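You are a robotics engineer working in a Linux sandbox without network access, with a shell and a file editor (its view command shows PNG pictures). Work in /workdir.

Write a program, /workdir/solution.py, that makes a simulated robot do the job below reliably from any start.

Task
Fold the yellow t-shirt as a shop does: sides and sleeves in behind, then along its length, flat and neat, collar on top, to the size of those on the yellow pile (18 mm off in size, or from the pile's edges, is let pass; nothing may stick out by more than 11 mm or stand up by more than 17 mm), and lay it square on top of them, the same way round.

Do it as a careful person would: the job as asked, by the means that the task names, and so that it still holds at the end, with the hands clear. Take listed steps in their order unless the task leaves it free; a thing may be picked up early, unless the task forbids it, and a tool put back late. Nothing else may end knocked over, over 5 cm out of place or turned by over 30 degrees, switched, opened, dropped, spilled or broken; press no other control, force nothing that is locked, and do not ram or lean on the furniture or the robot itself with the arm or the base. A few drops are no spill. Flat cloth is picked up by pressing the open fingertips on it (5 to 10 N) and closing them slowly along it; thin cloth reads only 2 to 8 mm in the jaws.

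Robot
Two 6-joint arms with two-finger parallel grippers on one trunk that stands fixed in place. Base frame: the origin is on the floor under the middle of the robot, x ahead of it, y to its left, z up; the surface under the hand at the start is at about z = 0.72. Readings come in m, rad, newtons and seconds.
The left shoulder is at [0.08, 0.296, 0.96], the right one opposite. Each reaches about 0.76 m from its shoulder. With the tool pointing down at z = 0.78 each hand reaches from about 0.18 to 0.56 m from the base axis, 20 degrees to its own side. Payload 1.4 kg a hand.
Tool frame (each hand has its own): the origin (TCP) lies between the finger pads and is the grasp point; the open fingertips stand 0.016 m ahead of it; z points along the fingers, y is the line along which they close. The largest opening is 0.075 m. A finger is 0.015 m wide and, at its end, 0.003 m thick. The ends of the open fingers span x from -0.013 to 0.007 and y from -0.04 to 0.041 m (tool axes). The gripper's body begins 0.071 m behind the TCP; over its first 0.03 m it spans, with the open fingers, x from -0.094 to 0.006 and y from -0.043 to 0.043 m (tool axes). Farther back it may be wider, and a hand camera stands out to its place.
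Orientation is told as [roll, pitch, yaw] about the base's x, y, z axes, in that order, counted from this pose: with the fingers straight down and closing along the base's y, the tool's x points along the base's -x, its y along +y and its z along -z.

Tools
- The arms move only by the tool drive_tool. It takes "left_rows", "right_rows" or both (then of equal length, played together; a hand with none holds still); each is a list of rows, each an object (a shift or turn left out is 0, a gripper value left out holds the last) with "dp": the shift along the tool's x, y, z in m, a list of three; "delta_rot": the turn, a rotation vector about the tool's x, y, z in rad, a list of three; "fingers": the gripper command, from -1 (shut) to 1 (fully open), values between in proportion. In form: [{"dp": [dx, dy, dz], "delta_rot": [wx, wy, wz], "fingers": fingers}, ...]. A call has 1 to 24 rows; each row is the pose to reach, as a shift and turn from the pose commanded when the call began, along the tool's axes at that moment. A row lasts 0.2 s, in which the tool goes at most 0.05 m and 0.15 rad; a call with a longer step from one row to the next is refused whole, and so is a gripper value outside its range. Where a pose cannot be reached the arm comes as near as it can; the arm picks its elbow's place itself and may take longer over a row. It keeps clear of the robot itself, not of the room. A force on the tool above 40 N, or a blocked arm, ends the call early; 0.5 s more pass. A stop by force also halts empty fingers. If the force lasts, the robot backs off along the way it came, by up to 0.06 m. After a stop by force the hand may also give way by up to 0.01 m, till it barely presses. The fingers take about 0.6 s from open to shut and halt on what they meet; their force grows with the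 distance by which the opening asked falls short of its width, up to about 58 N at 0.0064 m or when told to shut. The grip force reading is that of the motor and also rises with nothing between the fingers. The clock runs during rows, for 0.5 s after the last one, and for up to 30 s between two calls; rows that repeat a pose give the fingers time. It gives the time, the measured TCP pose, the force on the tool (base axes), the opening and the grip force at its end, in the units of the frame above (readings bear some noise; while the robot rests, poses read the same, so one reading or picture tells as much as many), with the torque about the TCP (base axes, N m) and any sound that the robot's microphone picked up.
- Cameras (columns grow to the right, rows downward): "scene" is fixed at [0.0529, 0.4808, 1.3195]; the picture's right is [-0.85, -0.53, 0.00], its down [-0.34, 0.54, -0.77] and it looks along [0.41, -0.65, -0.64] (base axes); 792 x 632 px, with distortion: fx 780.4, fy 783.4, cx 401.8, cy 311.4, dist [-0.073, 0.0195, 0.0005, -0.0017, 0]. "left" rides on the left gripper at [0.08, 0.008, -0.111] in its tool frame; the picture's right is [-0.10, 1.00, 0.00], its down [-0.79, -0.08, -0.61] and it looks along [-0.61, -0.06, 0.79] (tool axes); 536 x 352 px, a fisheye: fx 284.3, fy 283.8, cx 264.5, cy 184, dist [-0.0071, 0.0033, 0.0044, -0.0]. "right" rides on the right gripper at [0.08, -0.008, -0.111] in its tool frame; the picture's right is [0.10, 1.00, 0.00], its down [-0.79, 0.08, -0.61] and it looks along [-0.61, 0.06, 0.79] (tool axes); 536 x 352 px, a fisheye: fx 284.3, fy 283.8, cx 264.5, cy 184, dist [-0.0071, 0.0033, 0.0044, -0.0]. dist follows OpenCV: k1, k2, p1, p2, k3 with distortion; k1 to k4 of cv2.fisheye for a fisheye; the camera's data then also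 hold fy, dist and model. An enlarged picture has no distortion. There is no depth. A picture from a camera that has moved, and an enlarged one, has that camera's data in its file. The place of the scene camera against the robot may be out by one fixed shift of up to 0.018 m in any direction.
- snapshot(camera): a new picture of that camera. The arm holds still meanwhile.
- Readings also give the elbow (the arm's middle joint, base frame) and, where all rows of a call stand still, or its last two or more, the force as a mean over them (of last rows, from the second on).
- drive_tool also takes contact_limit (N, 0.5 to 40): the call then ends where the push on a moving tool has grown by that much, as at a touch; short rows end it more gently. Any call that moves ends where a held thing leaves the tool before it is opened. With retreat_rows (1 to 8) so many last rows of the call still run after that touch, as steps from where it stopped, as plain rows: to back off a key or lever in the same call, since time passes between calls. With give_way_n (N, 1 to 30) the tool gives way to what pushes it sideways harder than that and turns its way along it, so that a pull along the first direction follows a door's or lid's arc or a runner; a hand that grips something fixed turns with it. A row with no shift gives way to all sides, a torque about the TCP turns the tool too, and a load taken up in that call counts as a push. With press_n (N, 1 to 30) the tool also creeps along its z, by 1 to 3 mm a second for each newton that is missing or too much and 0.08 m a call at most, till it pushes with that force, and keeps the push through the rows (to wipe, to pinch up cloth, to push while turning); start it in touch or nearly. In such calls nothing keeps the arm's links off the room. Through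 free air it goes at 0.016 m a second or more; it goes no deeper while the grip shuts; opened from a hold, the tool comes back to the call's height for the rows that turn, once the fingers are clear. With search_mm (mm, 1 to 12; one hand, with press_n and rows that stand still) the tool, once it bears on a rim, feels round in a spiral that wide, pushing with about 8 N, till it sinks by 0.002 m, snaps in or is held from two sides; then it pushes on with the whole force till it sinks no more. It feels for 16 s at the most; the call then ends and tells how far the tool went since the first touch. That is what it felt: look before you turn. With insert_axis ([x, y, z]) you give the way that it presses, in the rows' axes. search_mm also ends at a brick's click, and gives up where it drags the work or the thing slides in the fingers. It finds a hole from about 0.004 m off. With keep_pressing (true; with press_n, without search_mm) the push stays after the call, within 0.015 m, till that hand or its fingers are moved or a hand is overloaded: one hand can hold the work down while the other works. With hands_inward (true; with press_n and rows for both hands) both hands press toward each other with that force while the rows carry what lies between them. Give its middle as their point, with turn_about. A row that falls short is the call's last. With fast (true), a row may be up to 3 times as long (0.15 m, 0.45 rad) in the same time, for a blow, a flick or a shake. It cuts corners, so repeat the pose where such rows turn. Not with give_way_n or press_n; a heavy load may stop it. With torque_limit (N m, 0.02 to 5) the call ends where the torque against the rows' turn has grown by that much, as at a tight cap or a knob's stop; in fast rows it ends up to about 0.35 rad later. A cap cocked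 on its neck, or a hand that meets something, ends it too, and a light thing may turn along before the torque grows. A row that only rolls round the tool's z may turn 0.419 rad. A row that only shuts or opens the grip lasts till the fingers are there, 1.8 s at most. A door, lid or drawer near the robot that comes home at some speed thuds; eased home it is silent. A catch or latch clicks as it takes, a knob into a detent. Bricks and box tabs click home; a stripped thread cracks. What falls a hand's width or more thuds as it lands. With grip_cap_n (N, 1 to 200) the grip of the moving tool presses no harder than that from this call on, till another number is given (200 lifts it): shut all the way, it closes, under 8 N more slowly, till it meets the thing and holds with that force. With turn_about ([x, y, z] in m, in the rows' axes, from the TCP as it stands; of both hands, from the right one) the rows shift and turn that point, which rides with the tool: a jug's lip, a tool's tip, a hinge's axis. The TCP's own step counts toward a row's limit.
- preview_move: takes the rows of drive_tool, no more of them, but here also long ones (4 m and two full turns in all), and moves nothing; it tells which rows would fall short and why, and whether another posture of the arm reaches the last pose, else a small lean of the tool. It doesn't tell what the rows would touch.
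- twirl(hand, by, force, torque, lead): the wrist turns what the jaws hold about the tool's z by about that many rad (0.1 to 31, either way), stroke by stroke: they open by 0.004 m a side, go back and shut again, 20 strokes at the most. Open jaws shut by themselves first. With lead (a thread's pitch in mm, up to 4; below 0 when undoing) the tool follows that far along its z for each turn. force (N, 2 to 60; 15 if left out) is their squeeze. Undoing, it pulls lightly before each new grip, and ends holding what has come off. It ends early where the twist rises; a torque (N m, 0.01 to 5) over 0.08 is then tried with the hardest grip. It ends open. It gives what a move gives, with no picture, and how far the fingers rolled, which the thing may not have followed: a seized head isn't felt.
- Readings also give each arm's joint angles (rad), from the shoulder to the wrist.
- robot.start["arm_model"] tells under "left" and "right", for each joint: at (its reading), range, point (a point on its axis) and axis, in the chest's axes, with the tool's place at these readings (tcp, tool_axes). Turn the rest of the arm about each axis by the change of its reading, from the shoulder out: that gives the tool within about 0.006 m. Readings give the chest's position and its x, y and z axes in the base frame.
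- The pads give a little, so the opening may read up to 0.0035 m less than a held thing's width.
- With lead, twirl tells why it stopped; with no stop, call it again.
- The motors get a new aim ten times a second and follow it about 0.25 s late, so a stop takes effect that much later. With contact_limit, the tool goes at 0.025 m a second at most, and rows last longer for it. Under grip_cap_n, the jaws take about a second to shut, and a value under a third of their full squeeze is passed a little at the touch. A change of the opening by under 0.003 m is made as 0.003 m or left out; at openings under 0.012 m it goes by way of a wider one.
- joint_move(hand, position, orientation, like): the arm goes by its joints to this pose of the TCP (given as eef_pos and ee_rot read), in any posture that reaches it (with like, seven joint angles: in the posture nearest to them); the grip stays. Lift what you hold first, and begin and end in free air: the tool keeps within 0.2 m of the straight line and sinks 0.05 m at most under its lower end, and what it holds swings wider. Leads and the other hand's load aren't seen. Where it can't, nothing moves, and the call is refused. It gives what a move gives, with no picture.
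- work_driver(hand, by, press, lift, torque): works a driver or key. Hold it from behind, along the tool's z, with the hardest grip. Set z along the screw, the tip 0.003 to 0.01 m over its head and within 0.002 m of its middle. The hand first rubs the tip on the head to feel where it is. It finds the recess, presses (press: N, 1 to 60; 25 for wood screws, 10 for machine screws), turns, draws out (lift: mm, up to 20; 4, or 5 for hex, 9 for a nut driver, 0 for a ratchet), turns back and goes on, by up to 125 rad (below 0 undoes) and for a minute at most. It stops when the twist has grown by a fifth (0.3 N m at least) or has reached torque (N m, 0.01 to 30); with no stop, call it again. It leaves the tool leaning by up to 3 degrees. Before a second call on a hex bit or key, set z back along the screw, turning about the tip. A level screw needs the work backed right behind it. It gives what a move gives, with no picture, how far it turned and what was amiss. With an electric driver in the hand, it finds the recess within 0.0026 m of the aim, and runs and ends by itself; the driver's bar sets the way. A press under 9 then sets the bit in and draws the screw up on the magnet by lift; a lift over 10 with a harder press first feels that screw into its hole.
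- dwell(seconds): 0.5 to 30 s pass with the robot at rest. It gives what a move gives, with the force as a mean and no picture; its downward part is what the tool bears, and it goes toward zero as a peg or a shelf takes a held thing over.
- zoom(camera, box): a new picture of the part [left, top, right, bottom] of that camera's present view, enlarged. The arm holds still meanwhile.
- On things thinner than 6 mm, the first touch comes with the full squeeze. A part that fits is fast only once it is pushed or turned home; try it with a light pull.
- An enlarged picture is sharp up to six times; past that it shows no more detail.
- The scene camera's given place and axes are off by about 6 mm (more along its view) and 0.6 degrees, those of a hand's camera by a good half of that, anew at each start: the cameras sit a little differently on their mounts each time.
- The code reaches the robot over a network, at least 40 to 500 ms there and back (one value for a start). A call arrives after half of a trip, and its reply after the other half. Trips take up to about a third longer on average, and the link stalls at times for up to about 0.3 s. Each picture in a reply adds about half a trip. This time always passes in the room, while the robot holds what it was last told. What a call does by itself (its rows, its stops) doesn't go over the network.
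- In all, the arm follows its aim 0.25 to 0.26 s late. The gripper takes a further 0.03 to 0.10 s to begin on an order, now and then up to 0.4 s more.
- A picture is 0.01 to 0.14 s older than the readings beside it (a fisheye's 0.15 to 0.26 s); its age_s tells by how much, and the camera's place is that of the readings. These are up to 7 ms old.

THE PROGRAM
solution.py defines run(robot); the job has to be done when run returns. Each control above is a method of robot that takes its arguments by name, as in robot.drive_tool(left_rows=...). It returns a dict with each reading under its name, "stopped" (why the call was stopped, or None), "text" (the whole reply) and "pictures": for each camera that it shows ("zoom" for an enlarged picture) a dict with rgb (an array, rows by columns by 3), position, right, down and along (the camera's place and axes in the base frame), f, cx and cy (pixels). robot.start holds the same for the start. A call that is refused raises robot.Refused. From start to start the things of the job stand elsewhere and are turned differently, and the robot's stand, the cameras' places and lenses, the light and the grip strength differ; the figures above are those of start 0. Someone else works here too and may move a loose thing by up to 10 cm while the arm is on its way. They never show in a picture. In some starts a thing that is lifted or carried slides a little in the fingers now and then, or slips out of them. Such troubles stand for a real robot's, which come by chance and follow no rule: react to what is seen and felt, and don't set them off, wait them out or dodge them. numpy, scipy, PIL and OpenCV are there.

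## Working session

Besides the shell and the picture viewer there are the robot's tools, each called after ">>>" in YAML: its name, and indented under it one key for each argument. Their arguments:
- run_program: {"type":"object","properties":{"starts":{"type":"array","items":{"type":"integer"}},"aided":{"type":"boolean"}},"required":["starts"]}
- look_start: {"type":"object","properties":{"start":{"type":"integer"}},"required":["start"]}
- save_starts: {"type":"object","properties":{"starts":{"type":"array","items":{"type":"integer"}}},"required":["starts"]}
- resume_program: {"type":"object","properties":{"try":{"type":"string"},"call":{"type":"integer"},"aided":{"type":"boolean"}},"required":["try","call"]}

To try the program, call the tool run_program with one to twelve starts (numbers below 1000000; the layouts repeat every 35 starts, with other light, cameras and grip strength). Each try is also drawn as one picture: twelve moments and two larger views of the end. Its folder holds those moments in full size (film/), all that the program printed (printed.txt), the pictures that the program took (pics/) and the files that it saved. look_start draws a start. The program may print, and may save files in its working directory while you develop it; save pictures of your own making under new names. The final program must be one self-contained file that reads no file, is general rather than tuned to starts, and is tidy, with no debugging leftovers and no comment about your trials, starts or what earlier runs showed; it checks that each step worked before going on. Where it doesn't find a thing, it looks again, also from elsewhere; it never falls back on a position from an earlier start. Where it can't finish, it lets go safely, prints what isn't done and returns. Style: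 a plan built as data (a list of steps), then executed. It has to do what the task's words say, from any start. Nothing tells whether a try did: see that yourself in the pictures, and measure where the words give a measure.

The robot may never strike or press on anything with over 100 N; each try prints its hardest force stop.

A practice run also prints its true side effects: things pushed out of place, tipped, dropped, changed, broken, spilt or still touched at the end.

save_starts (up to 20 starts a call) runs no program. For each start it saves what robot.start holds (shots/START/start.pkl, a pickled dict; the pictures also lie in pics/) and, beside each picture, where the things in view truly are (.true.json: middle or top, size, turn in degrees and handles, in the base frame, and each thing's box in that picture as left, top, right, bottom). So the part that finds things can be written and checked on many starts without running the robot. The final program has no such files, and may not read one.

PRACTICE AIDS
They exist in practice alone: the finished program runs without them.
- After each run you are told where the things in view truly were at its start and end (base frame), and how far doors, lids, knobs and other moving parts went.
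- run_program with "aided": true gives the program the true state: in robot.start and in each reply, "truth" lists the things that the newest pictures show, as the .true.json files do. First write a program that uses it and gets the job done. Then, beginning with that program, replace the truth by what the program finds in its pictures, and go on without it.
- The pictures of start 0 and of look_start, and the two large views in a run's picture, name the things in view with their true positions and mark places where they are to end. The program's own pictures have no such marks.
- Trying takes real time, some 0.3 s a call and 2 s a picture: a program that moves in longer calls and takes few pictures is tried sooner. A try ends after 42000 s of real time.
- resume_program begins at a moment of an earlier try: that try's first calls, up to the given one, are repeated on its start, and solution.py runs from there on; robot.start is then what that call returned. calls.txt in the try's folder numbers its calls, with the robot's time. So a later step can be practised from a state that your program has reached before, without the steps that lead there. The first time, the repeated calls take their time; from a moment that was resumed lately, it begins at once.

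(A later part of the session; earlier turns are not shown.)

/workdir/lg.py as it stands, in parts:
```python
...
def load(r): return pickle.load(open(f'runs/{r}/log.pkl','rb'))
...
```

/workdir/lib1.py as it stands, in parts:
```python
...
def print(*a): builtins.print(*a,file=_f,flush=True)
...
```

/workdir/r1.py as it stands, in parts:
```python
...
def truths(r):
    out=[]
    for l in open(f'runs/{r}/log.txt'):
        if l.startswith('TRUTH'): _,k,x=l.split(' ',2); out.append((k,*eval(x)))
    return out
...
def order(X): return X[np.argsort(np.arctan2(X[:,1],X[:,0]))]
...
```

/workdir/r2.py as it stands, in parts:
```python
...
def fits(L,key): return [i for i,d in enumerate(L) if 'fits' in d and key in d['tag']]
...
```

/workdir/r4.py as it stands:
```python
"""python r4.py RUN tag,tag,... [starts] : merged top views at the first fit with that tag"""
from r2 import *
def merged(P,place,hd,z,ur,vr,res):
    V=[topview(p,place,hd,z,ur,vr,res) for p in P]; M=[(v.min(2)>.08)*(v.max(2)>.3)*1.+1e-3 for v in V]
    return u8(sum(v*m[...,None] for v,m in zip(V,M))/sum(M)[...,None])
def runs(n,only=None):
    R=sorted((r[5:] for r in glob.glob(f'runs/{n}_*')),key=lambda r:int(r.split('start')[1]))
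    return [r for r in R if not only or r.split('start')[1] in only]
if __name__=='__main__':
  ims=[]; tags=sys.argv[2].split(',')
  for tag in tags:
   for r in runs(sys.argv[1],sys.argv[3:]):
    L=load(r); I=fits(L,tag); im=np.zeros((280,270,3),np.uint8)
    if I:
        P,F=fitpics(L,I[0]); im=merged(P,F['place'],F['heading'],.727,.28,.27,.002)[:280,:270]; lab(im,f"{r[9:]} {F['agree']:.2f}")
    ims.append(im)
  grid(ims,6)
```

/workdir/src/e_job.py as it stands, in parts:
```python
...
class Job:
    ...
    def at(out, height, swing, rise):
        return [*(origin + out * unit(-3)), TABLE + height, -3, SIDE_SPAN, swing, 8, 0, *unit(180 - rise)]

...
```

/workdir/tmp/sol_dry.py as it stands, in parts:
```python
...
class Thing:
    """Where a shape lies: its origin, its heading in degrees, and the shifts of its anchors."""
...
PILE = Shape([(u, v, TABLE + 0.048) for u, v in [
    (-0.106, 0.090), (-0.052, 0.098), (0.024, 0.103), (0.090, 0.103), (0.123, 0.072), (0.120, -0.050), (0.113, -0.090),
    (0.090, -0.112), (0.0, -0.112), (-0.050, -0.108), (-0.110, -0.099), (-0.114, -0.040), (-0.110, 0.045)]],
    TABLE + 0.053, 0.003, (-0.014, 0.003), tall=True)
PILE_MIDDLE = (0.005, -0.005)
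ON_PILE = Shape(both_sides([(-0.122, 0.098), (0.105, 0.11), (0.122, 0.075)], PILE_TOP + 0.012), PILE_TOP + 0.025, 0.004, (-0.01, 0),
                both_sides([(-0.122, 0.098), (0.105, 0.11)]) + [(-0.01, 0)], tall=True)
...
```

```bash
cd /workdir && cat > r15.py <<'EOF'
"""the program's own measure of the packet against truth"""
from r4 import *
for r in runs(sys.argv[1],sys.argv[2:]):
    L=load(r); T=[x for x in truths(r) if x[0]=='fold_onto_pile']
    if not T: continue
    k,t,pl=T[0]; o,h=np.array(pl[-1][0][:2]),pl[-1][1]; C=order(loc(t['corners'],o,h))
    a=L[fits(L,'pile_is_near')[-1]]['fits'][-1]; b=L[fits(L,'shirt_is_on_pile')[0]]['fits'][-1]
    A=Thing(PILE,a['place'],a['heading']); B=Thing(ON_PILE,b['place'],b['heading'],b['warp'])
    M=order(loc([[*B.at(*q),0] for q in ON_PILE.anchors[:4]],A.at(*PILE_MIDDLE),A.heading))
    print(r[9:].rjust(4),'true',f(C),'| seen',f(M),'| d',f(M-C),b['n'],round(b['agree'],2))
EOF
python r15.py 028; python r15.py 027
```

```text
   3 true (-100  -94) ( 123 -106) (  98  120) (-116  102) | seen (-122  -99) ( 106 -111) (  97  125) (-129  104) | d ( -22   -4) ( -17   -4) (   0    5) ( -12    2) 59 0.98
   4 true (-107 -102) ( 114 -111) ( 107  112) (-115   96) | seen (-103  -99) ( 114 -110) ( 109  121) (-116   99) | d (   3    2) (   0    1) (   1    9) (   0    3) 63 1.0
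   5 true (-107  -99) ( 125  -85) ( 108   95) (-107   79) | seen (-103  -99) ( 123 -103) ( 105  106) (-108   88) | d (   3    0) (  -1  -17) (  -3   11) (  -1    8) 55 0.96
   7 true (-114  -96) ( 108 -118) ( 105  104) (-115   96) | seen (-125  -96) ( 101 -124) ( 104  108) (-119   95) | d ( -11    0) (  -6   -6) (  -1    3) (  -3    0) 57 0.98
   8 true (-110 -111) ( 117  -97) ( 107  115) (-117   94) | seen (-106 -108) ( 111 -111) ( 107  124) (-118  104) | d (   4    2) (  -6  -14) (   0    9) (  -1    9) 61 0.98
   9 true (-122 -106) ( 101 -124) ( 113  104) (-102  107) | seen (-122 -108) ( 103 -126) ( 107  106) (-120  103) | d (   0   -1) (   1   -2) (  -6    1) ( -17   -3) 57 0.98
  13 true (-119  -96) ( 114 -113) ( 108   98) (-104   88) | seen (-116  -99) ( 100 -119) ( 112  111) (-111   93) | d (   2   -2) ( -13   -5) (   3   13) (  -6    4) 55 0.98
  16 true (-118 -103) ( 109 -102) (  98  113) (-115   87) | seen (-127 -103) (  94 -114) (  94  114) (-134   97) | d (  -8    0) ( -14  -12) (  -3    1) ( -18   10) 64 0.98
  26 true ( -99  -98) ( 124 -109) ( 110  120) ( -98   84) | seen (-104 -104) ( 112 -105) (  93  130) (-123   79) | d (  -4   -6) ( -12    3) ( -17   10) ( -25   -5) 60 0.97
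  29 true (-129 -113) (  96 -124) ( 114   95) (-116   96) | seen (-115 -115) ( 108 -114) ( 111  108) (-118  104) | d (  14   -2) (  11   10) (  -3   13) (  -2    7) 59 0.98
  30 true (-125 -104) (  97 -130) (  97  123) (-115  106) | seen (-124  -94) (  97 -119) (  96  128) (-125  108) | d (   0    9) (   0   10) (  -1    5) ( -10    1) 68 0.99
  34 true (-123  -95) (  94 -127) ( 102  110) (-118  105) | seen (-125  -89) ( 101 -115) ( 108  119) (-110  115) | d (  -2    6) (   6   12) (   6    9) (   7   10) 65 1.0
   3 true (-104  -85) ( 116 -126) (  97  128) (-113  105) | seen (-118  -82) ( 108 -115) ( 106  137) (-111  123) | d ( -14    3) (  -7   10) (   9    9) (   2   17) 64 1.0
   4 true (-115  -76) ( 106 -139) (  99  139) (-115   93) | seen (-118  -88) (  95 -130) (  97  139) (-118   99) | d (  -3  -12) ( -11    9) (  -2    0) (  -3    5) 61 0.98
   5 true (-111  -77) ( 113 -133) ( 126   91) ( -99   87) | seen (-122  -84) ( 102 -125) ( 121  105) (-104  101) | d ( -10   -6) ( -11    8) (  -5   13) (  -4   14) 57 0.88
   7 true (-117  -82) ( 118 -113) ( 111  111) (-101   92) | seen (-113  -88) ( 113 -116) ( 116  112) (-104   99) | d (   3   -5) (  -4   -3) (   4    1) (  -3    6) 56 0.9
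   8 true (-108 -113) ( 110 -126) ( 110  125) (-113  109) | seen (-108  -97) ( 110 -113) ( 104  138) (-114  115) | d (   0   15) (   0   13) (  -5   12) (   0    6) 56 1.0
   9 true (-116 -103) ( 112 -125) ( 125   97) (-100  104) | seen (-121 -102) ( 106 -127) ( 114  108) (-106  111) | d (  -5    1) (  -6   -1) ( -10   11) (  -6    7) 58 0.94
  13 true (-113  -91) ( 115 -115) ( 110  105) (-110   93) | seen (-127  -97) (  95 -123) ( 106  103) (-117   95) | d ( -13   -5) ( -20   -8) (  -3   -1) (  -7    2) 61 0.97
  16 true (-129  -95) (  92 -143) ( 121  101) ( -97  103) | seen (-131 -109) (  82 -143) ( 109   97) (-116   97) | d (  -2  -14) (  -9    0) ( -11   -4) ( -19   -6) 62 0.98
  26 true (-100 -101) ( 131 -109) ( 120  108) ( -98   86) | seen (-105  -98) ( 118 -113) ( 116  111) (-108   89) | d (  -4    2) ( -12   -3) (  -3    2) ( -10    3) 56 0.98
  29 true ( -78 -101) ( 126 -122) (  97  128) (-128   86) | seen ( -93 -110) ( 132  -94) (  82  150) (-129   93) | d ( -14   -9) (   6   28) ( -15   22) (  -1    6) 51 0.89
  30 true (-115 -105) ( 101 -129) ( 100  136) (-118   98) | seen (-108 -105) ( 103 -115) (  92  140) (-125  101) | d (   6    0) (   1   14) (  -7    4) (  -6    3) 62 0.98
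  34 true (-114 -107) ( 108 -126) ( 109  116) (-119   96) | seen (-118  -97) ( 105 -111) ( 113  120) (-113  115) | d (  -4    9) (  -2   14) (   4    4) (   6   19) 63 1.0
```

```bash
cd /workdir && cat > r16.py <<'EOF'
"""edge counts and agreement of all fits, by step"""
from r4 import *
import collections
D=collections.defaultdict(list)
for n in sys.argv[1:]:
  for r in runs(n):
    L=load(r); c=collections.Counter()
    for d in L:
        for F in d.get('fits',[]):
            t=d['tag'].split()[-1].split('/')[0]; c[t]+=1; D[t,F['shape'],min(c[t],3)].append((F['n'],round(F['agree'],2),r))
for k,v in D.items(): print(k,len(v),'n',sorted(x[0] for x in v)[:4],'med',np.median([x[0] for x in v]),'agree',sorted(x[1] for x in v)[:4])
EOF
python r16.py 027 028; cat d3.py; cat src/x_ghost.py; grep -n "" fake.py | head -80
```

```text
('survey', 'FLAT', 1) 24 n [267, 267, 276, 278] med 304.5 agree [0.91, 0.98, 0.99, 0.99]
('pile_is_seen', 'PILE', 1) 24 n [49, 49, 57, 58] med 60.0 agree [1.0, 1.0, 1.0, 1.0]
('turn_shirt', 'SHIRT', 1) 24 n [131, 133, 134, 137] med 168.0 agree [1.0, 1.0, 1.0, 1.0]
('side_is_in_reach', 'SHIRT', 1) 24 n [171, 174, 179, 182] med 190.5 agree [0.99, 0.99, 0.99, 0.99]
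('fold_sides', 'SHIRT', 1) 24 n [100, 100, 101, 102] med 109.0 agree [0.94, 0.95, 0.95, 0.95]
('fold_sides', 'SHIRT', 2) 24 n [75, 78, 78, 78] med 80.0 agree [0.89, 0.94, 0.94, 0.94]
('sides_are_in', 'STRIP', 1) 24 n [142, 143, 145, 145] med 155.5 agree [0.9, 0.9, 0.91, 0.91]
('strip_is_ahead', 'STRIP', 1) 24 n [155, 156, 158, 159] med 169.5 agree [0.9, 0.91, 0.91, 0.91]
('fetch_pile', 'PILE', 1) 24 n [46, 46, 49, 49] med 59.0 agree [1.0, 1.0, 1.0, 1.0]
('pile_is_near', 'PILE', 1) 24 n [56, 58, 59, 59] med 62.5 agree [0.95, 0.95, 0.96, 1.0]
('fold_onto_pile', 'PILE', 1) 24 n [68, 69, 87, 87] med 92.0 agree [0.83, 0.85, 0.86, 0.88]
('fold_onto_pile', 'STRIP', 2) 24 n [156, 162, 163, 168] med 180.5 agree [0.95, 0.97, 0.97, 0.98]
('side_view', 'ON_PILE', 1) 24 n [51, 55, 55, 56] med 59.5 agree [0.88, 0.89, 0.9, 0.94]
('return_pile', 'ON_PILE', 1) 22 n [53, 54, 55, 56] med 59.0 agree [0.82, 0.9, 0.94, 0.95]
('return_pile', 'ON_PILE', 2) 13 n [45, 49, 54, 54] med 57.0 agree [0.82, 0.95, 0.95, 0.95]
('return_pile', 'ON_PILE', 3) 3 n [47, 56, 63] med 56.0 agree [0.88, 0.95, 0.98]
('find_shirt', 'STRIP', 1) 1 n [173] med 173.0 agree [0.87]
('fold_onto_pile', 'PILE', 3) 1 n [83] med 83.0 agree [0.84]
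('fold_onto_pile', 'STRIP', 3) 1 n [178] med 178.0 agree [0.99]
"""dry runs of given variants over layouts: shortfalls of place and orientation"""
from build import *
import sys,dry,io,contextlib
def check(V,starts=None):
    for s,v in V.items():
        build({None:v},'','tmp/sol_dry.py'); f=io.StringIO()
        with contextlib.redirect_stdout(f): dry.dry(s,'/workdir/tmp/sol_dry.py')
        t=f.getvalue().strip().split('\n'); print(s,t[-1],t[:-1][:4])
        for l in open('tmp/log.txt'):
            if 'ORI' in l or 'TROUBLE' in l or 'Error' in l: print('    ',l.strip()[:150])
def EXTRA():
    global fit, search
    real = [True]; f0, s0, l0 = fit, search, Hands.look
    def fit(p, g, *a, **k):
        if real[0]: return f0(p, g, *a, **k)
        g.edge_count, g.agreement = 300, 1.; return g
    def search(p, shape, area, hs): return s0(p, shape, area, hs) if real[0] else Thing(shape, [(area[0]+area[1])/2, (area[2]+area[3])/2], np.mean(hs))
    Hands.look = lambda s, hands=HANDS: l0(s, hands) if real[0] else []
    def seen(job): pile_is_seen(job); real[0] = False
    PLAN[0] = PLAN[0]._replace(check=seen)
    Hands.check_hold = lambda s, *a: None
    Hands.press = lambda s, poses, force, opening, *a: s.move(poses, opening)
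    Hands.pinch = lambda s, poses, opening, *a: s.move(poses, 0.004)
    globals()['mark'] = lambda *a: None
    w0 = Hands.follow
    def follow(s, paths, opening=None, **o):
        paths = {h: np.atleast_2d(p).copy() for h, p in paths.items()}; rows = {}
        if min(p[:, 2].min() for p in paths.values()) < .83:
            for h, p in paths.items():
                arm = s.arms[h]; rows[h + '_rows'] = [{'dp': (arm.rotation.T @ (q - arm.tcp)).tolist(), 'delta_rot': rotvec(arm.rotation.T @ R).tolist()} for q, R in arm.aims(p[-24:])]
            try: t = s.robot.r.preview_move(**rows)['text'].replace('\n', ' ')
            except s.robot.Refused as e: t = 'REF ' + str(e)
            note('PREV', _where(), t)
        for p in paths.values(): p[:, 2] = np.maximum(p[:, 2], np.where(p[:, 1] < -.24, .81, .757))
        try: w0(s, paths, opening)
        except Trouble: pass
    Hands.follow = follow
1:"""kinematic stand-in for the robot, to catch program errors"""
2:import pickle,numpy as np,sys,copy
3:from scipy.spatial.transform import Rotation as Rot
4:R0=np.diag([-1.,1,-1])
5:class Fake:
6:    class Refused(Exception): pass
7:    def __init__(s,start,truth=None):
8:        s.start=pickle.load(open(f'/workdir/shots/{start}/start.pkl','rb')); s.st={k:v for k,v in s.start.items() if k not in('pictures','arm_model')}
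9:        if truth: s.start['truth']=truth
10:        s.truth=truth
11:    def drive_tool(s,**a):
12:        n=None
13:        for h in('left','right'):
14:            rows=a.get(h+'_rows')
15:            if not rows: continue
16:            assert 1<=len(rows)<=24 and n in(None,len(rows)); n=len(rows)
17:            p=np.array(s.st[h+'_eef_pos']);R=Rot.from_euler('xyz',s.st[h+'_ee_rot']).as_matrix()@R0; lp=np.zeros(3);lw=np.zeros(3)
18:            for r in rows:
19:                dp=np.array(r.get('dp',[0,0,0]));w=np.array(r.get('delta_rot',[0,0,0]))
20:                if np.linalg.norm(dp-lp)>.05 or max(np.linalg.norm(w-lw),(Rot.from_rotvec(lw).inv()*Rot.from_rotvec(w)).magnitude())>.15: print('!!! step too long',h,np.linalg.norm(dp-lp),np.linalg.norm(w-lw))
21:                lp,lw=dp,w
22:                if 'fingers' in r: assert -1<=r['fingers']<=1; s.st[h+'_opening']=max((r['fingers']+1)/2*.075,.003)
23:            s.st[h+'_eef_pos']=list(p+R@dp); s.st[h+'_ee_rot']=list(Rot.from_matrix(R@Rot.from_rotvec(w).as_matrix()@R0).as_euler('xyz'))
24:        s.st['clock']+=.2*n+.5
25:        return {**s.st,'stopped':None,'text':''}
26:    def snapshot(s,camera): return {'pictures':{camera:s.start['pictures'][camera]},'truth':s.truth}
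```

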